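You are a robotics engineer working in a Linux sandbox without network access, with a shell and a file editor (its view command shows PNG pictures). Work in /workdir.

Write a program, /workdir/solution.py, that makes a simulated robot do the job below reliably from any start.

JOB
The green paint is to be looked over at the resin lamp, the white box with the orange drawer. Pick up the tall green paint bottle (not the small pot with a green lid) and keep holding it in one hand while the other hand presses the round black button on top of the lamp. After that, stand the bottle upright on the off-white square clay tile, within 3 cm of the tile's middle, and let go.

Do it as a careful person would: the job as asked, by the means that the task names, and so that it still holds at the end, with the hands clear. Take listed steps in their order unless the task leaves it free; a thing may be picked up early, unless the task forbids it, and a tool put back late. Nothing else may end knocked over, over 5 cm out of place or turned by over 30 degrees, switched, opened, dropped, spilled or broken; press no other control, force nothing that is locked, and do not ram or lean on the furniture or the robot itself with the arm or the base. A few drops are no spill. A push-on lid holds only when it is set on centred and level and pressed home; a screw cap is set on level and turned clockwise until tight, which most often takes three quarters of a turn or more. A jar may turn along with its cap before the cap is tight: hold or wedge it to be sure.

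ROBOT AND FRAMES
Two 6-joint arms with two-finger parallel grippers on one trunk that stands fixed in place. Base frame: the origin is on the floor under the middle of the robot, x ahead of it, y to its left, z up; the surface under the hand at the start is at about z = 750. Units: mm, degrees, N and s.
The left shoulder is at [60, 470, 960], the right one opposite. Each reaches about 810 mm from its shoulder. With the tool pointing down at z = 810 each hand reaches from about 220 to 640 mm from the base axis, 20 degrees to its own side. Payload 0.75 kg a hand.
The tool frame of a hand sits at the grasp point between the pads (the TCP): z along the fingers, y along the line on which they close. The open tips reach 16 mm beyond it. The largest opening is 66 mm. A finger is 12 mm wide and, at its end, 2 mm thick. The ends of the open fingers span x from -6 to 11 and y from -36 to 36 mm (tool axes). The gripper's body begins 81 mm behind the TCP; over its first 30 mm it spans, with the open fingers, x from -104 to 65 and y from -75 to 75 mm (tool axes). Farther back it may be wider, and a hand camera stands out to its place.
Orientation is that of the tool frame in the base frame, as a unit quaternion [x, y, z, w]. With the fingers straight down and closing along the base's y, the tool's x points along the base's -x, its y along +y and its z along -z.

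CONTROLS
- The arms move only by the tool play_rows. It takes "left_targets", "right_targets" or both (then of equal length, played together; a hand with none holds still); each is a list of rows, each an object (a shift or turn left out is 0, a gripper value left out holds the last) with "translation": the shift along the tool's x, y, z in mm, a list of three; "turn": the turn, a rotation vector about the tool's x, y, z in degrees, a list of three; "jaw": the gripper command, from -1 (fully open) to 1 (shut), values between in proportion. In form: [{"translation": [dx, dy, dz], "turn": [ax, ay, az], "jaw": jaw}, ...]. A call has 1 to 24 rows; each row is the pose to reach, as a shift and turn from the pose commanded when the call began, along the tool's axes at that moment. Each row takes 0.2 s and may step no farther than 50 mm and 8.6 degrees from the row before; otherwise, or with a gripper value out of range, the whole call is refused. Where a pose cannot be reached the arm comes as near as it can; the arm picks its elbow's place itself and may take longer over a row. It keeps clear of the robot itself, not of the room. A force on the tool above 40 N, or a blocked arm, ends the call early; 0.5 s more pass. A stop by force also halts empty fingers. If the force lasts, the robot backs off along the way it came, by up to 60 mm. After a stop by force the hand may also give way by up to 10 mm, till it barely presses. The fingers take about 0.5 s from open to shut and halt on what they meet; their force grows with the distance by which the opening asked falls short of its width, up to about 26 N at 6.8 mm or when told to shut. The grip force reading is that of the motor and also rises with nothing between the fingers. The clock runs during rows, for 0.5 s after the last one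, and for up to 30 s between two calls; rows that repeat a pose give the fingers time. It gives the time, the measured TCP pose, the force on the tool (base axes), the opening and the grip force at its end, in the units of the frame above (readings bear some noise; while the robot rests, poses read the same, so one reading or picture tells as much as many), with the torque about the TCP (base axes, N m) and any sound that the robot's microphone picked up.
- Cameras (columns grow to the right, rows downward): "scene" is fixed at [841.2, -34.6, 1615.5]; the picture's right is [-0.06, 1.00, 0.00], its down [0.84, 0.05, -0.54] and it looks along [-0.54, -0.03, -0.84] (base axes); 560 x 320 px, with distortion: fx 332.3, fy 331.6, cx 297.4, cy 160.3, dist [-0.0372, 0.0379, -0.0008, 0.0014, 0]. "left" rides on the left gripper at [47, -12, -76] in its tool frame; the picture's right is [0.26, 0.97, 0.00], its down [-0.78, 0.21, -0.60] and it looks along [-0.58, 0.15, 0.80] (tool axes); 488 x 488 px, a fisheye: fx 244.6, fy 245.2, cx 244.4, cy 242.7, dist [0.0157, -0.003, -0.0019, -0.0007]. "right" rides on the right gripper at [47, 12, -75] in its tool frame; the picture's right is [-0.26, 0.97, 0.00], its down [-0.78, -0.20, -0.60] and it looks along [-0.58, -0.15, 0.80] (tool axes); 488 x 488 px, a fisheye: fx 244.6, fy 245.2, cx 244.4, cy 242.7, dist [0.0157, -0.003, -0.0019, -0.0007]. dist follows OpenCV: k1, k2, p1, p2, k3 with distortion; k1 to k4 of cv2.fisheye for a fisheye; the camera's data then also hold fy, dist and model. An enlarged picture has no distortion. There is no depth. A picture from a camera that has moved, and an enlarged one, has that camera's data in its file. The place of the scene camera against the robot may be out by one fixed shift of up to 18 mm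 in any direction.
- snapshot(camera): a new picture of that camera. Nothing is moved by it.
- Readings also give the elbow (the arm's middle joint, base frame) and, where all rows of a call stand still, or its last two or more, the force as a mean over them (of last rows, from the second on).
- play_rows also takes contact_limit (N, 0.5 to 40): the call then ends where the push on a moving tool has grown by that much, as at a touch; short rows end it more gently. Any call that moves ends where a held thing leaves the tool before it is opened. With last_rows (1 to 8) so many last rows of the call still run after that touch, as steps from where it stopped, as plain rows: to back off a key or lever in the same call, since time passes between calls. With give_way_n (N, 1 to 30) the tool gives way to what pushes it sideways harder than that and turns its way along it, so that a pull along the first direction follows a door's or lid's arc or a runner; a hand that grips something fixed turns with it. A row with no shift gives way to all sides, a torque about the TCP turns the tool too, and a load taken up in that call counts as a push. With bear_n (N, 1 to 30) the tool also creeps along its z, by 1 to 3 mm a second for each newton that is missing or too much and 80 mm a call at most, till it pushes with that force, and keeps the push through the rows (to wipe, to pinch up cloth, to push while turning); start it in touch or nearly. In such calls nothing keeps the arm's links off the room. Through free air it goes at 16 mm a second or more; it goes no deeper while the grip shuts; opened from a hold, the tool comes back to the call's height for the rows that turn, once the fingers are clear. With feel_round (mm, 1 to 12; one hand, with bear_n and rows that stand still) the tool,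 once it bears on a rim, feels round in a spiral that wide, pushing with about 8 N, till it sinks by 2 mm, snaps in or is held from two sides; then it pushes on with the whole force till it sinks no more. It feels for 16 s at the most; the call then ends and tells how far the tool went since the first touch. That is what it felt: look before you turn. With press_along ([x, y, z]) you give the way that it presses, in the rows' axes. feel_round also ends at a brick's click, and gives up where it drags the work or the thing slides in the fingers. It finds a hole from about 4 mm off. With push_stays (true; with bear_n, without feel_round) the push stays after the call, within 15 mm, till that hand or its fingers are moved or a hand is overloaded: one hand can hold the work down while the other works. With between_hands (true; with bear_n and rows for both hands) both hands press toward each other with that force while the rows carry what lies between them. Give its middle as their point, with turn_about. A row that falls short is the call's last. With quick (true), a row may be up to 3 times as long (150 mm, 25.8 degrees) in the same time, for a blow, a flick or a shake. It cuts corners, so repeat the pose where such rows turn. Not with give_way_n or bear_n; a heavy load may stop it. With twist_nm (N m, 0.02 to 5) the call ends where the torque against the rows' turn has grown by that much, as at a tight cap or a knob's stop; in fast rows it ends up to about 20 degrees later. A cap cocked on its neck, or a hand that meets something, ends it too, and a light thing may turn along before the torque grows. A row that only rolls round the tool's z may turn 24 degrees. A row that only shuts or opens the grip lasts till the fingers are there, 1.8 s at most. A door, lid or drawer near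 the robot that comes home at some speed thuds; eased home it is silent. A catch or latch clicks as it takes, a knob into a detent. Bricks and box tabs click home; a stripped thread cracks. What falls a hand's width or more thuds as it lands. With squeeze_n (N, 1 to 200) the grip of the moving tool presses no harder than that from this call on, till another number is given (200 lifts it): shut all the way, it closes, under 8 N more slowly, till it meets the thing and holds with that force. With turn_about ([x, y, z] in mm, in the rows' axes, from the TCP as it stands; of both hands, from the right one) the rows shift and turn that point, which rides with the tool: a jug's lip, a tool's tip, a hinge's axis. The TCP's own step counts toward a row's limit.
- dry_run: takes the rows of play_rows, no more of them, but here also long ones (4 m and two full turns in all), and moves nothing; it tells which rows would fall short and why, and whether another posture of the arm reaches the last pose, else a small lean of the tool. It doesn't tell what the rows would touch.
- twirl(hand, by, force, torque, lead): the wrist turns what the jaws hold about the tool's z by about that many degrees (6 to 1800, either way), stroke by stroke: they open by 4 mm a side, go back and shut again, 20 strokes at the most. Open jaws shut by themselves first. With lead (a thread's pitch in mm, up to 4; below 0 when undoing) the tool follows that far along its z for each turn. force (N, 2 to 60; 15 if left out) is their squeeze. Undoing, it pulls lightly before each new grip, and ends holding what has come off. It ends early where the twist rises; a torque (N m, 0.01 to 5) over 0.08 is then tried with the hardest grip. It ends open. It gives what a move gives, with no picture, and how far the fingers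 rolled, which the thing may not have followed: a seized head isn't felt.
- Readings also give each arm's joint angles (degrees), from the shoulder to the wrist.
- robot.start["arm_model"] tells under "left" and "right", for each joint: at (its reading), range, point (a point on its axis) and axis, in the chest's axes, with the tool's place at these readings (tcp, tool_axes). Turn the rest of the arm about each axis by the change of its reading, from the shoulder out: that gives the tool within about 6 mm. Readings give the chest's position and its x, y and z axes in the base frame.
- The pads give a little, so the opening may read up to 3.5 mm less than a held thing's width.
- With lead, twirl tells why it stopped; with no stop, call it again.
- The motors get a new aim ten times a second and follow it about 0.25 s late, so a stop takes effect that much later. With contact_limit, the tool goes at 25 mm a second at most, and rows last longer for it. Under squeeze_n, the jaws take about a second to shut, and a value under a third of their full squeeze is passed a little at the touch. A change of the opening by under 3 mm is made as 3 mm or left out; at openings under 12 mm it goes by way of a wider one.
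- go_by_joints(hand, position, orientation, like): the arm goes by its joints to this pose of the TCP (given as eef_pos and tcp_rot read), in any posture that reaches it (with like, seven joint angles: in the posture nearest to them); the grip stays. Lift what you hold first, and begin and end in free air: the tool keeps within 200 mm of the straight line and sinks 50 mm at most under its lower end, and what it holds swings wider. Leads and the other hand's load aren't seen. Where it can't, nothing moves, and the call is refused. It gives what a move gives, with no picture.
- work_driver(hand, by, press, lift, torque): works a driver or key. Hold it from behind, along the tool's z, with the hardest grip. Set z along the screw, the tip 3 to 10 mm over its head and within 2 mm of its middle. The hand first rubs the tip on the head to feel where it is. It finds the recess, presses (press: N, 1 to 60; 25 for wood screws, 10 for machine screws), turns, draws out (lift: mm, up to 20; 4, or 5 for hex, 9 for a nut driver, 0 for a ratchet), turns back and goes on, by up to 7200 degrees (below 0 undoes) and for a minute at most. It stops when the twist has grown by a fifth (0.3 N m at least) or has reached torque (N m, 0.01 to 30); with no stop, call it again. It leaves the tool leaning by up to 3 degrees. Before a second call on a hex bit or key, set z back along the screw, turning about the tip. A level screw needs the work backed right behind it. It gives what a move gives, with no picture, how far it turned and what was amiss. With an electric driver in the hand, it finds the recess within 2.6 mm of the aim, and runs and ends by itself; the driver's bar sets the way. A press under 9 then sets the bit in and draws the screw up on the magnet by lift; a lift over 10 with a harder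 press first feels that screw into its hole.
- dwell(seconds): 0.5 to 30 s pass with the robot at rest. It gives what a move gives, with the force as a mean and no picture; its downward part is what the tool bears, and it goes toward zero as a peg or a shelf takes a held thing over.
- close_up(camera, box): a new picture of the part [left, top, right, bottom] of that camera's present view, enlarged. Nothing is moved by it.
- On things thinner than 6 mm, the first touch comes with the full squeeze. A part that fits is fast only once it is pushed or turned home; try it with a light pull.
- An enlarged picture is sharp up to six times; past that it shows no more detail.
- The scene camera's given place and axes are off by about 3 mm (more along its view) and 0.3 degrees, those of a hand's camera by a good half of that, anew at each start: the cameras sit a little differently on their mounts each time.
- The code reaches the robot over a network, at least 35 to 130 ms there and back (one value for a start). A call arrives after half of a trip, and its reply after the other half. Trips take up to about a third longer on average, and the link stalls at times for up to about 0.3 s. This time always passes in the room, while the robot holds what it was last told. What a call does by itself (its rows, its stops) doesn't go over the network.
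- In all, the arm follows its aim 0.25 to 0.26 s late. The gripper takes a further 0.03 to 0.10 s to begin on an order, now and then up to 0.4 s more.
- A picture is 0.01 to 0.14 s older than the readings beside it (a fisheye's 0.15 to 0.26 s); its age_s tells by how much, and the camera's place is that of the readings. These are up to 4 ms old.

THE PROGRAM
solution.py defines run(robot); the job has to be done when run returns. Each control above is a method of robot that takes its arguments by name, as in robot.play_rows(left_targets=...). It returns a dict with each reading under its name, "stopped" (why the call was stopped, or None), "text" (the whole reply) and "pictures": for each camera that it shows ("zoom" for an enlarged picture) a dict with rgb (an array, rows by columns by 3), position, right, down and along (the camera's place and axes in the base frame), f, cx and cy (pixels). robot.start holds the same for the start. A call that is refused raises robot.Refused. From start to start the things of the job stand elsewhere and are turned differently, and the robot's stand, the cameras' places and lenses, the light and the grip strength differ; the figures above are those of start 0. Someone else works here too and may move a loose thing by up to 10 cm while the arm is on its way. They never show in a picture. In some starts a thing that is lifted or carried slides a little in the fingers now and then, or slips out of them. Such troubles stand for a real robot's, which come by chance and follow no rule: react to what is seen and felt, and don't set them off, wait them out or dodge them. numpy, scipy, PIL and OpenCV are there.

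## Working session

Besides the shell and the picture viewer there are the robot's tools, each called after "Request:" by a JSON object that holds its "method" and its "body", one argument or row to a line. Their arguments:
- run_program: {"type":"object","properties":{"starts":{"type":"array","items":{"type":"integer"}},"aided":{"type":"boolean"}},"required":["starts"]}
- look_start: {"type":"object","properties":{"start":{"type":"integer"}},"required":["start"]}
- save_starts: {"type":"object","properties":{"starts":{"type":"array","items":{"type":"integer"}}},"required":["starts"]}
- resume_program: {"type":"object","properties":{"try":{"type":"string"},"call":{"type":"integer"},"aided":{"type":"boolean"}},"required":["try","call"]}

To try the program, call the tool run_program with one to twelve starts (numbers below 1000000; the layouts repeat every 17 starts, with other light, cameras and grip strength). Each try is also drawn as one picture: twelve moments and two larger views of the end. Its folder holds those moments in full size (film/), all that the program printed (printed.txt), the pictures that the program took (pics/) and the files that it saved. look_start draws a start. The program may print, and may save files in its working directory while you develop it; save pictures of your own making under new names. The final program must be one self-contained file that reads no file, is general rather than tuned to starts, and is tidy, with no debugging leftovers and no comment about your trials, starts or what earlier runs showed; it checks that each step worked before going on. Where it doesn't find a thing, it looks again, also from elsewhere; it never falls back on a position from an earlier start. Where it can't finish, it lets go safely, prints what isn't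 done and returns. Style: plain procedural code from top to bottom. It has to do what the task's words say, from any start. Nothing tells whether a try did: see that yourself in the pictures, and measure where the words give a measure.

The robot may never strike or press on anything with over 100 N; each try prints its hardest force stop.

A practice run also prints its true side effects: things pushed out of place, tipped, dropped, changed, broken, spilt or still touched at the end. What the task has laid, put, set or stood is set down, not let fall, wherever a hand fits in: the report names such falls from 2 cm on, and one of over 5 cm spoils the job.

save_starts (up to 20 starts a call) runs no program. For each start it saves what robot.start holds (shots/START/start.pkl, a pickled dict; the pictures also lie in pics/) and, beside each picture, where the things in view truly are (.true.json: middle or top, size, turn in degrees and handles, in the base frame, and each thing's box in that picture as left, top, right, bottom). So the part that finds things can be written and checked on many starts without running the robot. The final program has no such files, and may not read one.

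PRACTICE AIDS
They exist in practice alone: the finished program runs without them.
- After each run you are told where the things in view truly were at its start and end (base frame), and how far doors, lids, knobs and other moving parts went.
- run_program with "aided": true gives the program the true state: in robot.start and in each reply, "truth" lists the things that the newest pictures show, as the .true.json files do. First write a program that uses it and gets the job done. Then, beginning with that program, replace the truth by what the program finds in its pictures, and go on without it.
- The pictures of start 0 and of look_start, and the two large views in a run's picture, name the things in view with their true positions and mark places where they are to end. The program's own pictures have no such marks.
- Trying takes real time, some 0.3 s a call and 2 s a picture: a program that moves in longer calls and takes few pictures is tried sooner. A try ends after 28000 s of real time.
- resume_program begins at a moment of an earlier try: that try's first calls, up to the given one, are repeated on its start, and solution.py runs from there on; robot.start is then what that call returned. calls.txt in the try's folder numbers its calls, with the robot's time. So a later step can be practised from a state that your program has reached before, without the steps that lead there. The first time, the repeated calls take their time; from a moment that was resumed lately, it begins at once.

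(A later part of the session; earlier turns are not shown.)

```bash
cd /workdir && cat dev/build.sh && wc -l dev/main.py && sed -n 1,420p dev/main.py
```

```text
#!/bin/bash
cd /workdir
if [ "$1" = final ]; then grep -v '#D$' dev/main.py | sed 's/except robot.Refused as refusal:/except robot.Refused:/' > solution.py; else cat dev/main.py dev/dbg.py $2 > solution.py; fi
python3 -c "import ast;ast.parse(open('solution.py').read())" && wc -l solution.py
837 dev/main.py
"""Hold the green paint bottle, press the lamp's button, stand the bottle on the tile.

The scene camera tells roughly where things are. The hand cameras then guide the fingers:
a solid model of each thing is fitted to the picture, which gives its place against the hand.
Lengths are in mm, angles in degrees, and places are in the base frame as the readings give it.
"""
import cv2
import numpy as np
from scipy.spatial.transform import Rotation

UP = np.array([0.0, 0.0, 1.0])
TABLE = 750.0
TILE_HEIGHT = 8.0
LAMP_HEIGHT = 90.0
BUTTON_HEIGHT = 4.2
BOTTLE_RADIUS = 17.0

# A model is a cross-section and a stack of (height, half width, paint of the part above).
ANGLES = np.linspace(0, 2 * np.pi, 32, endpoint=False)
ROUND = np.column_stack([np.cos(ANGLES), np.sin(ANGLES)])
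SQUARE = ROUND / np.sum(ROUND ** 12, axis=1, keepdims=True) ** (1 / 12)
BOTTLE = (ROUND, [(0, 15.5, 1), (2.5, 16.8, 1), (18.5, 16.8, 0), (58, 16.8, 1), (73, 16.8, 1),
                  (79, 14.3, 1), (84.5, 11, 0), (90, 12, 0), (101, 12, 0)])
TILE = (SQUARE, [(1, 37, 1), (5, 37.5, 1), (TILE_HEIGHT, 35, 1)])
BUTTON = (ROUND, [(0, 10.8, 1), (BUTTON_HEIGHT, 10.8, 1)])

SIDE = {"left": 1, "right": -1}
SHOULDER = {"left": np.array([60.0, 470, 960]), "right": np.array([60.0, -470, 960])}
ARM_LENGTH = 606.0                   # shoulder to wrist, stretched
HAND_LENGTH = 200.0                  # wrist to TCP
STAND_FRONT = 200.0                  # below its top, the hand has to stay ahead of the robot's stand
FINGERTIP = np.array([9.0, 0, 16])   # the lowest corner of shut, slanted fingers, in the tool frame
HAND_CORNERS = np.array([[x, y, -81] for x in (-30, 65) for y in (-75, 75)])
GRASP_HEIGHT = 46.0                  # on the bottle, from its foot
NECK_HEIGHT = 88.0
LIFT = 70.0

readings = {}    # the robot's latest readings
aims = {}        # each hand's commanded pose, which the soft joints trail


# ---------------------------------------------------------------- cameras

def unit(vector):
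    return np.asarray(vector, float) / np.linalg.norm(vector)


def frame_about(axis):
    """A frame whose z is this axis, turned as little as possible from the base frame."""
    return Rotation.align_vectors([axis], [UP])[0].as_matrix()


def camera_axes(picture):
    return np.array([picture["right"], picture["down"], picture["along"]], float)


def lens(picture):
    matrix = np.array([[picture["f"], 0, picture["cx"]],
                       [0, picture.get("fy", picture["f"]), picture["cy"]], [0, 0, 1.0]])
    return matrix, np.array(picture.get("dist", np.zeros(5)), float)


def project(picture, points):
    """Pixels of these points; those behind the camera land far outside the picture."""
    local = (np.reshape(points, (-1, 3)) - picture["position"]) @ camera_axes(picture).T
    flat = np.clip(local[:, :2] / np.maximum(local[:, 2:], 1e-3), -20, 20)
    matrix, dist = lens(picture)
    if picture.get("model") == "fisheye":
        return cv2.fisheye.distortPoints(flat[:, None], matrix, dist)[:, 0]
    if dist.any():
        flat = np.column_stack([flat, np.ones(len(flat))])
        return cv2.projectPoints(flat, np.zeros(3), np.zeros(3), matrix, dist)[0][:, 0]
    return flat * np.diag(matrix)[:2] + matrix[:2, 2]


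def on_level(picture, pixel, height):
    """Where the ray of this pixel meets a level plane, or None if not within the arms' range."""
    undistort = cv2.fisheye.undistortPoints if picture.get("model") == "fisheye" else cv2.undistortPoints
    flat = undistort(np.array([[pixel]], float), *lens(picture))[0, 0]
    ray = np.append(flat, 1.0) @ camera_axes(picture)
    length = (height - picture["position"][2]) / ray[2]
    point = picture["position"] + length * ray
    return point if length > 0 and 100 < point[0] < 900 and abs(point[1]) < 800 else None


def aimed(picture, point, radius, size):
    """A small undistorted picture of what lies within this radius of the point."""
    along = unit(point - picture["position"])
    right = unit(np.cross(picture["down"], along))
    down = np.cross(along, right)
    focal = size / 2 * np.linalg.norm(point - picture["position"]) / radius
    middle = (size - 1) / 2
    grid = (np.indices((size, size)).reshape(2, -1).T - middle) / focal
    pixels = project(picture, picture["position"] + along + grid @ np.array([down, right]))
    rgb = cv2.remap(picture["rgb"], pixels.reshape(size, size, 2).astype(np.float32), None, cv2.INTER_LINEAR)
    return {"position": picture["position"], "right": right, "down": down, "along": along,
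            "f": focal, "cx": middle, "cy": middle, "rgb": rgb.astype(np.float32)}


# ---------------------------------------------------------------- fitting models to pictures

def render(view, model, foot, frame, solid=False):
    """The painted parts of the model (or all of it) as the view would show them, from 0 to 1."""
    section, stack = model
    rings = np.array([foot + height * frame[:, 2] + width * section @ frame[:, :2].T
                      for height, width, _ in stack])
    pixels = project(view, rings).reshape(len(stack), -1, 2)
    size = len(view["rgb"])
    canvas = np.zeros((4 * size, 4 * size), np.uint8)
    eye = (view["position"] - foot) @ frame[:, 2]
    for k in sorted(range(len(stack) - 1), key=lambda k: -max(stack[k][0] - eye, eye - stack[k + 1][0])):
        hull = cv2.convexHull(np.round((pixels[k:k + 2].reshape(-1, 2) * 4 + 1.5) * 16).astype(np.int32))
        cv2.fillConvexPoly(canvas, hull, 255 * int(solid or stack[k][2]), shift=4)
    return cv2.resize(canvas, (size, size), interpolation=cv2.INTER_AREA).astype(np.float32) / 255


def grown(mask, pixels):
    return cv2.distanceTransform((mask < 0.5).astype(np.uint8), cv2.DIST_L2, 3) <= pixels


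def overlap(drawn, seen, known):
    """How well the drawn and the seen agree on the known pixels, from 0 to 1."""
    if (drawn * known).sum() < 0.3 * drawn.sum():
        return 0.0
    return float((np.minimum(drawn, seen) * known).sum() / ((np.maximum(drawn, seen) * known).sum() + 1e-6))


def sighting(foot, frame, score=0.0, shown=0.0):
    """A thing's place and turn, how well it fits the picture, and how much of it is in view."""
    return {"foot": foot, "frame": frame, "score": score, "shown": shown}


def fit(view, model, seen, known, foot, frame, hold_height, hold_tilt):
    """Shift and turn the model till it looks as seen. The holds keep its height and its tilt."""
    half = model[1][-1][0] / 2
    middle = foot + half * frame[:, 2]
    step = np.linalg.norm(middle - view["position"]) / view["f"] * 0.6
    holds = np.diag([0.02, 0.02, hold_height, hold_tilt, hold_tilt, 0.02]) ** 2

    def placed(x):
        turned = frame @ Rotation.from_rotvec(x[3:] / 50).as_matrix()
        return middle + x[:3] - half * turned[:, 2], turned

    def misfit(x):
        return cv2.GaussianBlur((render(view, model, *placed(x)) - seen) * near, (0, 0), blur).ravel() * blur ** 0.5

    x = np.zeros(6)
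    for blur in (6, 6, 4, 4, 2.5, 2.5, 1.5, 1.5, 1.5):
        near = known * grown(render(view, model, *placed(x), solid=True), 4 * blur)
        slopes = np.array([misfit(x + step * e) - misfit(x - step * e) for e in np.eye(6)]) / (2 * step)
        change = np.linalg.solve(slopes @ slopes.T + holds + 0.01 * np.eye(6), slopes @ misfit(x) + holds @ x)
        x -= change / max(1.0, np.linalg.norm(change) / 15)
    foot, frame = placed(x)
    drawn = render(view, model, foot, frame)
    return sighting(foot, frame, overlap(drawn, seen, near), (drawn * known).sum() / (drawn.sum() + 1e-6))


def blobs(mask, least):
    """Middles and areas of the connected parts of a mask, the largest first."""
    _, _, stats, middles = cv2.connectedComponentsWithStats(mask.astype(np.uint8))
    found = [(middle, stat[4]) for middle, stat in zip(middles[1:], stats[1:]) if stat[4] >= least]
    return sorted(found, key=lambda blob: -blob[1])


def true_area(picture, point, area):
    """The area in square mm, across the view, of so many pixels at this point."""
    return area * (np.linalg.norm(point - picture["position"]) / picture["f"]) ** 2


def ranked(sightings, least):
    return sorted((s for s in sightings if s["score"] >= least), key=lambda s: -s["score"])


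def height_hold(picture):
    """From afar a thing's size says little of its distance, so its height is taken as known."""
    return 5.0 if picture["position"][2] > TABLE + 500 else 0.05


# ---------------------------------------------------------------- the bottle

def greenness(rgb):
    red, green, blue = np.moveaxis(rgb.astype(np.float32), 2, 0)
    return np.clip(((green - np.maximum(red, blue)) / (green + 20) - 0.04) / 0.16, 0, 1)


def bottle_view(picture, middle, radius, size):
    """A view, its green, and where it is not hidden by the robot's dark parts."""
    view = aimed(picture, middle, radius, size)
    seen = greenness(view["rgb"])
    brightest = view["rgb"].max(axis=2)
    grey = brightest - view["rgb"].min(axis=2) < 0.3 * brightest + 4
    hidden = grey & (brightest < 0.4 * np.percentile(brightest, 97)) & (seen < 0.5)
    return view, seen, ~grown(cv2.morphologyEx(hidden.astype(np.uint8), cv2.MORPH_OPEN, np.ones((3, 3))), 1)


def fit_bottle(picture, foot, frame):
    view, seen, known = bottle_view(picture, foot + 45 * frame[:, 2], 80, 128)
    hold = height_hold(picture)
    bottle = fit(view, BOTTLE, seen, known, foot, frame, hold, max(0.1, hold / 3))
    pose = bottle["foot"], bottle["frame"]
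    white = (render(view, BOTTLE, *pose, solid=True) - render(view, BOTTLE, *pose) > 0.9) & known
    colours = view["rgb"][white]
    if len(colours) < 30 or np.percentile(colours.min(axis=1) / (colours.max(axis=1) + 1), 85) < 0.6:
        bottle["score"] = 0.0
    return bottle


def spot_bottle(picture):
    """What may be the bottle, standing or lying, anywhere on the table in this picture."""
    lying = [frame_about([np.cos(angle), np.sin(angle), 0]) for angle in ANGLES[::2]]
    sightings = []
    for pixel, area in blobs(greenness(picture["rgb"]) > 0.5, 15)[:12]:
        high = on_level(picture, pixel, TABLE + 68)
        low = on_level(picture, pixel, TABLE + BOTTLE_RADIUS)
        if high is None or low is None or not 150 < true_area(picture, high, area) < 2500:
            continue
        sightings.append(fit_bottle(picture, high - 68 * UP, np.eye(3)))
        view, seen, known = bottle_view(picture, low, 90, 64)
        frame = max(lying, key=lambda f: overlap(render(view, BOTTLE, low - 70 * f[:, 2], f), seen, known))
        sightings.append(fit_bottle(picture, low - 70 * frame[:, 2], frame))
    return ranked(sightings, 0.45)


# ---------------------------------------------------------------- the tile

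def fit_tile(picture, foot, frame, bottle=None):
    """The tile near this place. A bottle that may hide part of it is left out of the picture."""
    view = aimed(picture, foot + 4 * UP, 85, 128)
    pale = view["rgb"].min(axis=2)
    known = view["rgb"].max(axis=2) > 0.2 * np.percentile(pale, 97)
    if bottle is not None:
        known &= ~grown(render(view, BOTTLE, bottle["foot"], bottle["frame"], solid=True), 3)
    inside = render(view, TILE, foot, frame) > 0.5
    around = grown(inside, 14) & ~inside
    if min((inside & known).sum(), (around & known).sum()) < 100:
        return sighting(foot, frame)
    light, ground = np.percentile(pale[inside & known], 70), np.percentile(pale[around & known], 35)
    seen = np.clip((pale - ground) / max(light - ground, 30) * 2.5 - 0.6, 0, 1)
    turns = [frame @ Rotation.from_euler("z", angle, degrees=True).as_matrix() for angle in (0, 30, 60)]
    return ranked([fit(view, TILE, seen, known, foot, turn, height_hold(picture), 1.0) for turn in turns], 0)[0]


def spot_tile(picture, bottle=None):
    """What may be the tile, anywhere on the table in this picture."""
    pale = cv2.GaussianBlur(picture["rgb"].min(axis=2), (0, 0), 1)
    places = []
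    for level in range(230, 70, -20):
        for pixel, area in blobs(pale > level, 60):
            point = on_level(picture, pixel, TABLE + TILE_HEIGHT)
            if point is None or any(np.linalg.norm(point - other) < 25 for other in places):
                continue
            slant = abs(unit(point - picture["position"])[2])
            if 2500 < true_area(picture, point, area) / slant < 10000:
                places.append(point)
    tiles = [fit_tile(picture, point - TILE_HEIGHT * UP, np.eye(3), bottle) for point in places]
    return ranked([tile for tile in tiles if tile["shown"] > 0.7], 0.7)


def follow_tile(picture, tile, bottle):
    """The tile seen anew; as it was if its place is out of view; None if it has left that place."""
    seen = fit_tile(picture, tile["foot"], tile["frame"], bottle)
    dbg_see("tile", seen, "left")  #D
    if seen["shown"] < 0.35:
        return tile
    return seen if seen["score"] > 0.8 and np.linalg.norm(seen["foot"] - tile["foot"]) < 18 else None


# ---------------------------------------------------------------- the button

def fit_button(picture, foot, frame):
    """The black disc near this place; it counts only if it has plain white all round it."""
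    view = aimed(picture, foot, 36, 96)
    light = view["rgb"].max(axis=2)
    white = np.percentile(light, 65)
    sightings = [sighting(foot, frame)]
    for level in (0.4, 0.55, 0.7):
        dark = cv2.morphologyEx((light < level * white).astype(np.uint8), cv2.MORPH_CLOSE, np.ones((3, 3)))
        outlines = cv2.findContours(dark, cv2.RETR_EXTERNAL, cv2.CHAIN_APPROX_NONE)[0]
        hulls = [cv2.convexHull(outline) for outline in outlines if 0 < outline.min() and outline.max() < 95]
        if not hulls:
            continue
        seen = cv2.fillConvexPoly(np.zeros_like(light), max(hulls, key=cv2.contourArea), 1.0)
        around = view["rgb"][grown(seen, 12) & ~grown(seen, 5)]
        if seen.sum() < 100 or np.percentile(around.min(axis=1), 15) < max(0.55 * white, 70):
            continue
        tint = np.median(view["rgb"][seen > 0], axis=0) / np.median(around, axis=0)
        dbg_tint(tint)  #D
        if np.ptp(tint) < 0.25:
            sightings.append(fit(view, BUTTON, seen, np.ones_like(seen), foot, frame, height_hold(picture), 1.0))
    return ranked(sightings, 0)[0]


def spot_button(picture):
    """What may be the button, anywhere at the lamp's height in this picture."""
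    light = picture["rgb"].min(axis=2)
    places = []
    for level in (200, 160, 120, 80):
        for pixel, area in blobs(light < level, 15):
            point = on_level(picture, pixel, TABLE + LAMP_HEIGHT + BUTTON_HEIGHT / 2)
            if point is None or any(np.linalg.norm(point - other) < 8 for other in places):
                continue
            if 130 < true_area(picture, point, area) < 1200:
                places.append(point)
    return ranked([fit_button(picture, point - BUTTON_HEIGHT / 2 * UP, np.eye(3)) for point in places], 0.45)


# ---------------------------------------------------------------- moving

def pose(hand):
    return np.array(readings[hand + "_eef_pos"]), Rotation.from_quat(readings[hand + "_tcp_rot"]).as_matrix()


def angle_between(first, second):
    return np.degrees(np.arccos(np.clip(unit(first) @ unit(second), -1, 1)))


def turn_between(first, second):
    return Rotation.from_matrix(first.T @ second).as_rotvec(degrees=True)


def tool_frame(heading, slant):
    """Fingers slanted from straight down toward the heading, closing level, the camera beneath."""
    return Rotation.from_euler("yz", [180 - slant, heading], degrees=True).as_matrix()


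def heading_of(vector):
    return np.degrees(np.arctan2(vector[1], vector[0]))


def strain(hand, position, frame):
    """How far a pose is from an easy one: arm stretched or folded, wrist at a limit, stand in the way."""
    wrist = position - HAND_LENGTH * frame[:, 2] - SHOULDER[hand]
    span = np.linalg.norm(wrist)
    dip = np.arccos(min(span / ARM_LENGTH, 1)) - np.arcsin(wrist[2] / span)
    forearm = np.append(unit(wrist[:2]) * np.cos(dip), -np.sin(dip))
    bend = angle_between(forearm, frame[:, 2])
    roll = abs(heading_of(-frame.T @ forearm))
    corners = position + HAND_CORNERS @ frame.T
    crowded = STAND_FRONT - corners[:, 0].min() if corners[:, 2].min() < TABLE + 130 else 0
    excess = [span - 540, (260 - span) / 2, (22 - bend) / 2, bend - 100, 2 * (roll - 155), crowded]
    return np.maximum(excess, 0).sum()


def rows_to(hand, position, frame, count):
    """Rows on a straight line from the hand's command to this pose, easing in and out."""
    start, axes = aims[hand]
    shift, turn = axes.T @ (position - start), turn_between(axes, frame)
    parts = np.minimum(np.arange(1, count + 2) / count, 1)
    return [{"translation": list(shift * part), "turn": list(turn * part)} for part in (3 - 2 * parts) * parts ** 2]


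def command(robot, hand, position, frame, pace=25, jaw=None):
    """Send the hand's command to this pose, at about pace mm a row."""
    start, axes = aims[hand]
    turn = turn_between(axes, frame)
    count = int(np.ceil(max(np.linalg.norm(position - start) / pace, np.linalg.norm(turn) / 5, 1)))
    if count > 23:
        halfway = axes @ Rotation.from_rotvec(turn / 2, degrees=True).as_matrix()
        reply = command(robot, hand, (start + position) / 2, halfway, pace, jaw)
        return reply if reply["stopped"] else command(robot, hand, position, frame, pace, jaw)
    rows = rows_to(hand, position, frame, count)
    if jaw is not None:
        rows = [{**row, "jaw": jaw} for row in rows]
    reply = robot.play_rows(**{hand + "_targets": rows})
    readings.update(reply)
    aims[hand] = pose(hand) if reply["stopped"] else (position, frame)
    dbg_move(hand, reply)  #D
    return reply


def nudge(robot, hand, position, frame, pace=10):
    """Go on from where the hand is, with the command as far ahead of the hand as it is now."""
    here, axes = pose(hand)
    return command(robot, hand, position + aims[hand][0] - here, frame @ axes.T @ aims[hand][1], pace)


def move(robot, hand, position, frame, pace=25, within=12, jaw=None):
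    """Bring the hand to this pose, making up for what the joints trail. True if it got there."""
    reply = command(robot, hand, position, frame, pace, jaw)
    for tries_left in (2, 1, 0):
        here, axes = pose(hand)
        if np.linalg.norm(here - position) < within and np.linalg.norm(turn_between(axes, frame)) < 5:
            return True
        if not tries_left or np.linalg.norm(aims[hand][0] - here) > 45 or "left the tool" in str(reply["stopped"]):
            return False
        reply = nudge(robot, hand, position, frame, min(pace, 15))


def rise(robot, hand):
    """Take the hand straight up, above all that stands on the table."""
    here, axes = pose(hand)
    height = TABLE + (160 if holds(hand) else 220)
    if here[2] < height - 30:
        move(robot, hand, np.append(here[:2], height), axes, pace=15, within=25)


def travel(robot, hand, position, frame, pace=25):
    """A long move in free air. Where a straight line won't do, the hand first turns, pointing down."""
    straight = robot.dry_run(**{hand + "_targets": rows_to(hand, position, frame, 20)})["text"]
    if "fall short" in straight or np.linalg.norm(turn_between(pose(hand)[1], frame)) > 110:
        dbg("by joints:", straight[:150])  #D
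        rise(robot, hand)
        halt = np.array([320, 150 * SIDE[hand], pose(hand)[0][2]]), tool_frame(heading_of(frame[:, 1]) - 90, 0)
        try:
            readings.update(robot.go_by_joints(hand=hand, position=list(halt[0]), like=[50, 10, 0, 90, 0, 90, 0],
                                               orientation=list(Rotation.from_matrix(halt[1]).as_quat())))
        except robot.Refused as refusal:
            dbg("refused", refusal)  #D
            return False
        aims[hand] = pose(hand) if readings["stopped"] else halt
        dbg_move(hand, readings)  #D
    return move(robot, hand, position, frame, pace, within=20)


def set_jaw(robot, hand, jaw):
    readings.update(robot.play_rows(**{hand + "_targets": [{"jaw": jaw}]}))
    if readings["stopped"]:
        aims[hand] = pose(hand)
    dbg_move(hand, readings)  #D
```

```bash
cd /workdir && sed -n 420,900p dev/main.py; cat dev/dbg.py; cat dev/show.sh
```

```text
def withdraw(robot, hand, distance):
    """Draw the open fingers back the way they point, and a little upward."""
    here, axes = pose(hand)
    move(robot, hand, here - distance * axes[:, 2] + 15 * UP, axes, pace=15, within=25)


def park(robot, hand, x=350, y=420):
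    """Put the hand high up on its own side, clear of the work."""
    place = np.array([x, y * SIDE[hand], TABLE + 340])
    if np.linalg.norm(pose(hand)[0] - place) > 30:
        rise(robot, hand)
        travel(robot, hand, place, tool_frame(-10 * SIDE[hand], 10))


def holds(hand):
    return 10 < readings[hand + "_width"] < 45


def holds_by_waist(hand):
    return 27 < readings[hand + "_width"] < 39


# ---------------------------------------------------------------- looking

def snapshot(robot, camera):
    return robot.snapshot(camera=camera)["pictures"][camera]


def look(robot, camera, spot, refit, least):
    """Look for a thing with one camera, and check from a close-up what is too far to be sure of."""
    picture = snapshot(robot, camera)
    for thing in spot(picture)[:3]:
        dbg_see("guess " + spot.__name__, thing)  #D
        middle = thing["foot"] + 30 * thing["frame"][:, 2]
        distance = np.linalg.norm(middle - picture["position"])
        if distance > 300:
            pixel, half = project(picture, middle)[0], 100 * picture["f"] / distance
            box = np.clip([pixel - half, pixel + half], 0, picture["rgb"].shape[1::-1]).astype(int)
            if min(box[1] - box[0]) < half / 2:
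                continue
            enlarged = robot.close_up(camera=camera, box=box.ravel().tolist())["pictures"]["zoom"]
            thing = refit(enlarged, thing["foot"], thing["frame"])
            dbg_see("  close-up", thing)  #D
        if thing["score"] >= least:
            return thing
    return None


def search(robot, spot, refit, least):
    """Look with the scene camera; failing that, move the free hands aside and look with them too."""
    thing = look(robot, "scene", spot, refit, least)
    for hand, x, y in (("right", 350, 420), ("left", 350, 420), ("right", 230, 250), ("left", 230, 250)):
        if thing is not None or holds(hand):
            continue
        park(robot, hand, x, y)
        thing = look(robot, "scene", spot, refit, least)
    for hand, x, y in (("right", 420, 230), ("left", 330, 100), ("right", 270, 160), ("right", 520, 330)):
        if thing is not None or holds(hand):
            continue
        travel(robot, hand, np.array([x, y * SIDE[hand], TABLE + 330]), tool_frame(-20 * SIDE[hand], 0))
        thing = look(robot, hand, spot, refit, least)
        park(robot, hand)
    return thing


def look_in_hand(hand, picture):
    """The held bottle, wherever it has slid or swung to between the fingers, or None."""
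    here, axes = pose(hand)
    view, seen, known = bottle_view(picture, here + 25 * axes[:, 0], 110, 72)
    fits = []
    for slants in ((5, 15, 25), (35, 45), (55, 65), (75, 85, 95)):
        frames = [frame_about(axes @ tool_frame(0, slant)[2]) for slant in slants]
        guesses = [(here - height * frame[:, 2], frame) for frame in frames for height in range(35, 108, 8)]
        fits.append(fit_bottle(picture, *max(guesses, key=lambda g: overlap(render(view, BOTTLE, *g), seen, known))))
    found = ranked(fits, 0.7)
    dbg_see("held", found[0] if found else None, hand)  #D
    return found[0] if found and holds(hand) else None


def upright(bottle):
    return angle_between(bottle["frame"][:, 2], UP) < 25


# ---------------------------------------------------------------- picking up

def plan_grasp(hand, bottle):
    """The easiest way to take the bottle round its waist: its strain and the hand's frame."""
    axis = bottle["frame"][:, 2]
    waist = bottle["foot"] + GRASP_HEIGHT * axis
    options = []
    if upright(bottle):
        outward = heading_of(waist - SHOULDER[hand])
        for slant in range(20, 61, 5):
            for swing in range(10, 56, 5):
                frame = tool_frame(outward - SIDE[hand] * swing, slant)
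                options.append((0.2 * abs(slant - 50) + 0.05 * abs(swing - 25), frame))
    else:
        for slant in range(50, 71, 5):
            frame = tool_frame(heading_of(axis), slant - 90)
            options.append((0.2 * abs(slant - 60), frame))
    return min(((cost + max(strain(hand, waist - back * frame[:, 2], frame) for back in (0, 130)), frame)
                for cost, frame in options), key=lambda option: option[0])


def square_to(bottle, frame):
    """The frame, rolled about the fingers so that they close square to the bottle."""
    across = unit(np.cross(bottle["frame"][:, 2], frame[:, 2]))
    return np.column_stack([np.cross(across, frame[:, 2]), across, frame[:, 2]])


def close_in(robot, hand, bottle, frame):
    """Step the open fingers round the bottle, looking at each step. None if it is not where it was."""
    end = -2 if upright(bottle) else 7
    for back in (75, 35, end, end, end, end):
        frame = square_to(bottle, frame)
        waist = bottle["foot"] + GRASP_HEIGHT * bottle["frame"][:, 2]
        nudge(robot, hand, waist - back * frame[:, 2], frame)
        bottle = fit_bottle(snapshot(robot, hand), bottle["foot"], bottle["frame"])
        dbg_see("bottle", bottle, hand)  #D
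        seen_at = bottle["foot"] + GRASP_HEIGHT * bottle["frame"][:, 2]
        if bottle["score"] < 0.72 or np.linalg.norm(seen_at - waist) > 18:
            return None
        here, axes = pose(hand)
        if back == end and np.all(np.abs(axes.T @ (seen_at - here) - [0, 0, end]) < [7, 3.5, 5]):
            break
    return bottle


def pick_up(robot, hand, bottle):
    """Take the bottle and lift it. Gives the bottle as it was seen just before the grip, or None."""
    set_jaw(robot, hand, -1)
    frame = plan_grasp(hand, bottle)[1]
    waist = bottle["foot"] + GRASP_HEIGHT * bottle["frame"][:, 2]
    if not travel(robot, hand, waist - 140 * frame[:, 2] + 10 * UP, frame):
        return None
    seen = look(robot, hand, spot_bottle, fit_bottle, 0.72)
    if seen is None or np.linalg.norm(seen["foot"] - bottle["foot"]) > 50 or upright(seen) != upright(bottle):
        return None
    seen = close_in(robot, hand, seen, frame)
    if seen is None:
        withdraw(robot, hand, 100)
        return None
    set_jaw(robot, hand, 1)
    if not holds_by_waist(hand):
        set_jaw(robot, hand, -1)
        withdraw(robot, hand, 120)
        return None
    here, axes = pose(hand)
    move(robot, hand, here + LIFT * UP, axes, pace=4)
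    return seen


# ---------------------------------------------------------------- setting down

def plan_standing(hand, bottle, foot, up):
    """The easiest pose of the hand in which the held bottle stands at foot, along up."""
    here, axes = pose(hand)
    held_foot = axes.T @ (bottle["foot"] - here)
    level = frame_about(bottle["frame"][:, 2]).T @ axes
    outward = heading_of(foot - SHOULDER[hand])
    options = []
    for swing in range(10, 61, 5):
        turn = Rotation.from_euler("z", outward - SIDE[hand] * swing - heading_of(level[:, 2]), degrees=True)
        frame = frame_about(up) @ turn.as_matrix() @ level
        position = foot - frame @ held_foot
        options.append((strain(hand, position, frame) + 0.05 * abs(swing - 25), position, frame))
    return min(options, key=lambda option: option[0])[1:]


def lower(robot, hand, target, frame):
    """Lower the hand in small steps, keeping above the target, till something bears the bottle."""
    heights = [pose(hand)[0][2]]
    for _ in range(22):
        here = pose(hand)[0]
        step = np.append(0.6 * (target - here)[:2], -6 if here[2] > target[2] + 14 else -3)
        command(robot, hand, aims[hand][0] + step, aims[hand][1])
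        heights.append(pose(hand)[0][2])
        if not holds(hand) or heights[-1] < target[2] - 25:
            return False
        stalled = len(heights) > 3 and heights[-4] - heights[-1] < 2.5
        pushing = heights[-1] - aims[hand][0][2] > 22
        if stalled and (pushing or (heights[0] - heights[-1] > 4 and heights[-1] < target[2] + 8)):
            return True
    return False


def let_go(robot, hand):
    command(robot, hand, aims[hand][0] + 6 * UP, aims[hand][1])
    set_jaw(robot, hand, -1)
    withdraw(robot, hand, 120)


def stand_on_table(robot, hand, up, spot=None):
    """Stand the held bottle on the table, at this spot or else at a bare one nearby, and let go."""
    here, axes = pose(hand)
    bottle = look_in_hand(hand, snapshot(robot, hand)) or sighting(here - NECK_HEIGHT * up, frame_about(up))
    target, frame = plan_standing(hand, bottle, free_spot(robot, here) if spot is None else spot, up)
    if np.linalg.norm((target - here)[:2]) > 30 and here[2] < target[2] + 35:
        move(robot, hand, np.append(here[:2], target[2] + 45), axes, pace=8)
    travel(robot, hand, target + 40 * UP, frame, pace=15)
    for depth in (0, 25, 50):
        if not holds(hand) or lower(robot, hand, target - depth * UP, frame):
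            break
    let_go(robot, hand)


def free_spot(robot, near):
    """A bare place on the table that both hands reach with ease."""
    picture = snapshot(robot, "scene")
    options = []
    for x in range(270, 400, 30):
        for y in range(-150, 1, 30):
            spot = np.array([x, y, TABLE])
            colours = aimed(picture, spot, 55, 24)["rgb"].reshape(-1, 3)
            clutter = np.ptp(np.percentile(colours, [3, 97], axis=0), axis=0).max() + max(0, 80 - colours[:, 0].mean())
            effort = sum(plan_grasp(hand, sighting(spot, np.eye(3)))[0] for hand in SIDE)
            options.append((clutter + effort + 0.05 * np.linalg.norm(spot - near), spot))
    return min(options, key=lambda option: option[0])[1]


def take_bottle(robot):
    """Get the bottle upright and well gripped in the left hand. Gives the way up as that hand sees it.

    The right hand is kept for the button, but brings the bottle nearer if the left can't reach it.
    """
    for _ in range(12):
        bottle = search(robot, spot_bottle, fit_bottle, 0.7)
        if bottle is None:
            raise RuntimeError("the bottle was not found")
        strains = {hand: plan_grasp(hand, bottle)[0] for hand in SIDE}
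        hand = "left" if strains["left"] < max(35, strains["right"]) else "right"
        dbg("take", hand, strains)  #D
        park(robot, "right" if hand == "left" else "left")
        spot = free_spot(robot, bottle["foot"]) if hand == "right" else None
        seen = pick_up(robot, hand, bottle)
        if seen is not None:
            up = seen["frame"][:, 2] if upright(seen) else UP
            held = look_in_hand(hand, snapshot(robot, hand))
            if hand == "left" and held is not None and holds_by_waist(hand):
                if not upright(held):
                    travel(robot, hand, *plan_standing(hand, held, np.append(held["foot"][:2], TABLE + LIFT), up))
                if holds(hand):
                    return up
            if holds(hand):
                stand_on_table(robot, hand, up, spot if hand == "right" else seen["foot"] if upright(seen) else None)
            else:
                set_jaw(robot, hand, -1)
                withdraw(robot, hand, 100)
        if hand == "right":
            park(robot, hand)
    raise RuntimeError("the bottle could not be picked up")


# ---------------------------------------------------------------- the button

def follow_button(robot, button, within):
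    """The button seen anew by the right hand, or None if it is not within so far of its place."""
    seen = fit_button(snapshot(robot, "right"), button["foot"], button["frame"])
    dbg_see("button", seen, "right")  #D
    return seen if seen["score"] > 0.86 and np.linalg.norm(seen["foot"] - button["foot"]) < within else None


def push_down(robot, target):
    """Lower the fingertip on the button till it clicks. True if it did with the bottle held."""
    clicked = False
    for _ in range(26):
        here = pose("right")[0]
        if not holds("left") or here[2] < target[2] - 9 or here[2] - aims["right"][0][2] > 32:
            break
        step = np.append(0.7 * (target - here)[:2], -6 if here[2] > target[2] + 20 else -4)
        reply = command(robot, "right", aims["right"][0] + step, aims["right"][1])
        if clicked:
            break
        clicked = "click" in reply["text"] and holds("left")
    return clicked


def press_button(robot, button):
    """Press the button with the right hand's shut fingertips while the left holds the bottle."""
    for short_by in (2, 5, -2, 2):
        if not holds("left"):
            return False
        outward = heading_of(button["foot"] - SHOULDER["right"])
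        frames = [tool_frame(outward, slant) for slant in range(40, 61, 2)]
        frame = min(frames, key=lambda f: strain("right", button["foot"] - f @ FINGERTIP, f))
        ahead = np.append(unit(frame[:2, 2]), 0)
        offset = BUTTON_HEIGHT * UP - frame @ FINGERTIP - short_by * ahead
        move(robot, "right", button["foot"] + offset + 95 * UP - 40 * ahead, frame, pace=20, jaw=1)
        seen = look(robot, "right", spot_button, fit_button, 0.85)
        if seen is not None:
            nudge(robot, "right", seen["foot"] + offset + 50 * UP - 22 * ahead, frame, pace=7)
            seen = follow_button(robot, seen, 35)
        if seen is None:
            park(robot, "right")
            button = search(robot, spot_button, fit_button, 0.85) or button
            continue
        nudge(robot, "right", seen["foot"] + offset + 28 * UP, frame, pace=7)
        if pose("right")[0][2] > seen["foot"][2] + offset[2] + 15:
            seen = follow_button(robot, seen, 12) or seen
        clicked = push_down(robot, seen["foot"] + offset)
        dbg_glow(robot)  #D
        command(robot, "right", pose("right")[0] + 80 * UP, frame, pace=30)
        dbg_glow(robot)  #D
        if clicked:
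            return True
    if holds("left"):
        raise RuntimeError("the button did not click")
    return False


# ---------------------------------------------------------------- the tile

def view_tile(robot, tile, bottle, up, aside, back):
    """Hold the bottle behind and beside the tile, so that it hides none of it, and look for it."""
    position, frame = plan_standing("left", bottle, tile["foot"] + TILE_HEIGHT * UP, up)
    slant = angle_between(frame[:, 2], -UP)
    behind = position - (back + 2 * max(slant - 50, 0)) * np.append(unit(frame[:2, 2]), 0) + 65 * UP
    places = [behind + side * aside * frame[:, 1] for side in (1, -1)]
    travel(robot, "left", min(places, key=lambda p: strain("left", p, frame) + 0.2 * abs(p[0] - 330)), frame, pace=15)
    picture = snapshot(robot, "left")
    bottle = look_in_hand("left", picture)
    tiles = [fit_tile(picture, guess["foot"], frame_about(up), bottle)
             for guess in spot_tile(picture, bottle)[:2] + [tile]]
    found = ranked([tile for tile in tiles if tile["shown"] > 0.35], 0.9)
    dbg_see("tile", found[0] if found else None, "left")  #D
    return found[0] if found else None, bottle


def bring_down(robot, tile, bottle, up):
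    """Come down over the tile's middle, looking at both at each step. True if the bottle stands there."""
    for step in ("over", "near", "down"):
        position, frame = plan_standing("left", bottle, tile["foot"] + TILE_HEIGHT * up, up)
        if step == "over":
            move(robot, "left", position + 48 * up, frame, pace=10, within=15)
        elif step == "near":
            nudge(robot, "left", position + 18 * up, frame)
        elif not lower(robot, "left", position, frame):
            return False
        picture = snapshot(robot, "left")
        bottle = look_in_hand("left", picture)
        tile = follow_tile(picture, tile, bottle)
        if bottle is None or tile is None:
            return False
    return stands_on(bottle, tile, 16)


def stand_on_tile(robot, tile, up):
    """Stand the held bottle on the middle of the tile and let go. False if the grip is lost."""
    for aside, back in ((70, 45), (90, 60), (70, 45), (110, 90), (50, 30), (90, 60)):
        tile = look(robot, "scene", spot_tile, fit_tile, 0.9) or tile
        bottle = look_in_hand("left", snapshot(robot, "left"))
        if bottle is None or not holds_by_waist("left"):
            return False
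        seen, bottle = view_tile(robot, tile, bottle, up, aside, back)
        if bottle is None:
            return False
        if seen is None:
            tile = search(robot, spot_tile, fit_tile, 0.9) or tile
        elif bring_down(robot, seen, bottle, up):
            let_go(robot, "left")
            return True
        elif holds("left"):
            here, axes = pose("left")
            move(robot, "left", np.append(here[:2], max(here[2], TABLE + GRASP_HEIGHT + LIFT)), axes, pace=12)
    raise RuntimeError("the bottle could not be brought onto the tile")


def stands_on(bottle, tile, within):
    offset = tile["frame"].T @ (bottle["foot"] - tile["foot"])
    tilt = angle_between(bottle["frame"][:, 2], tile["frame"][:, 2])
    dbg("stands_on", offset, round(tilt, 1))  #D
    return np.linalg.norm(offset[:2]) < within and abs(offset[2] - TILE_HEIGHT) < 9 and tilt < 11


def is_placed(robot):
    """Whether the bottle is seen standing on the tile's middle, by the left hand or else from afar."""
    for camera in ("left", "scene"):
        picture = snapshot(robot, camera)
        for bottle in ranked(spot_bottle(picture), 0.65)[:1]:
            tile = fit_tile(picture, bottle["foot"] - TILE_HEIGHT * UP, np.eye(3), bottle)
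            dbg_see("end bottle", bottle); dbg_see("end tile", tile)  #D
            if tile["score"] > 0.85 and stands_on(bottle, tile, 24):
                return True
    return False


# ---------------------------------------------------------------- the job

def run(robot):
    dbg_start(robot)  #D
    readings.update(robot.start)
    aims.update({hand: pose(hand) for hand in SIDE})
    to_do = ["pressing the button with the bottle in hand", "standing the bottle on the tile"]
    try:
        button = search(robot, spot_button, fit_button, 0.85)
        tile = search(robot, spot_tile, fit_tile, 0.9)
        if button is None or tile is None:
            raise RuntimeError("the button was not found" if button is None else "the tile was not found")
        for _ in range(6):
            up = take_bottle(robot)
            if len(to_do) == 2:
                if press_button(robot, button):
                    del to_do[0]
                park(robot, "right")
            if len(to_do) == 1 and stand_on_tile(robot, tile, up) and is_placed(robot):
                del to_do[0]
                break
            if holds("left"):
                stand_on_table(robot, "left", up)
    except (RuntimeError, robot.Refused) as trouble:
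        print("Gave up:", trouble)
    for hand in SIDE:
        if holds(hand):
            stand_on_table(robot, hand, UP)
        rise(robot, hand)
    print("Not done: " + "; ".join(to_do) if to_do else "Done.")


np.set_printoptions(precision=1, suppress=True, linewidth=200)
def dbg(*a): print(*a)
import builtins
_log=[]
def print(*a):
    import io
    b=io.StringIO(); builtins.print(*a,file=b)
    with open('log.txt','a') as f: f.write(b.getvalue())
    t=b.getvalue()
    if t.startswith(('Done','Not done','Gave up')) or 'STOP' in t: builtins.print(t[:60],t[t.find('STOP'):].strip() if 'STOP' in t else '')
def dbg_start(robot): pass
def dbg_move(h,r):
    import sys
    f=sys._getframe(1); names=[]
    while f and f.f_code.co_name!='run': names.append(f.f_code.co_name); f=f.f_back
    names=[n for n in names if n not in('command',)][:3][::-1]
    q,Q=pose(h)
    heard=[l for l in r['text'].split('\n') if l.startswith('heard') or 'short' in l]
    print('>'.join(names),h[0],r['clock'],q,'lag',aims[h][0]-q,'F',np.int32(r[h+'_ft_force']),'w',r['left_width'],'J',np.int32(r[h+'_joint angles'])[[0,1,3,4,5,6]],('STOP '+r['stopped'][:90]) if r['stopped'] else '',*[x[:120] for x in heard])
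def dbg_see(n,s,h=None):
    if s is None: print('   ',n,None); return
    print('   ',n,s['foot'],'axis',np.degrees(s['frame'][:2,2]),round(s['score'],2),round(float(s['shown']),2),'' if h is None else f"tool {pose(h)[1].T@(s['foot']-pose(h)[0])}")
def dbg_glow(robot):
    return
    r=robot.snapshot(camera='right'); print('    glow',[t['now'] for t in r.get('truth',[]) if t['name']=='resin lamp button'])

def dbg_tint(t): pass
#!/bin/bash
grep -v "close-up\|>lower\|park\|push_down\|close_in\|^    bottle\|guess" /workdir/runs/$1/log.txt | sed 's/take_bottle>//; s/pick_up>//; s/np.float64//g; s/stand_on_tile>//; s/  */ /g' | cut -c1-${2:-135}
```

```bash
cd /workdir && dev/build.sh && ls runs | tail -5
```

```text
866 solution.py
010_start14
010_start15
010_start2
010_start6
011_start15
```

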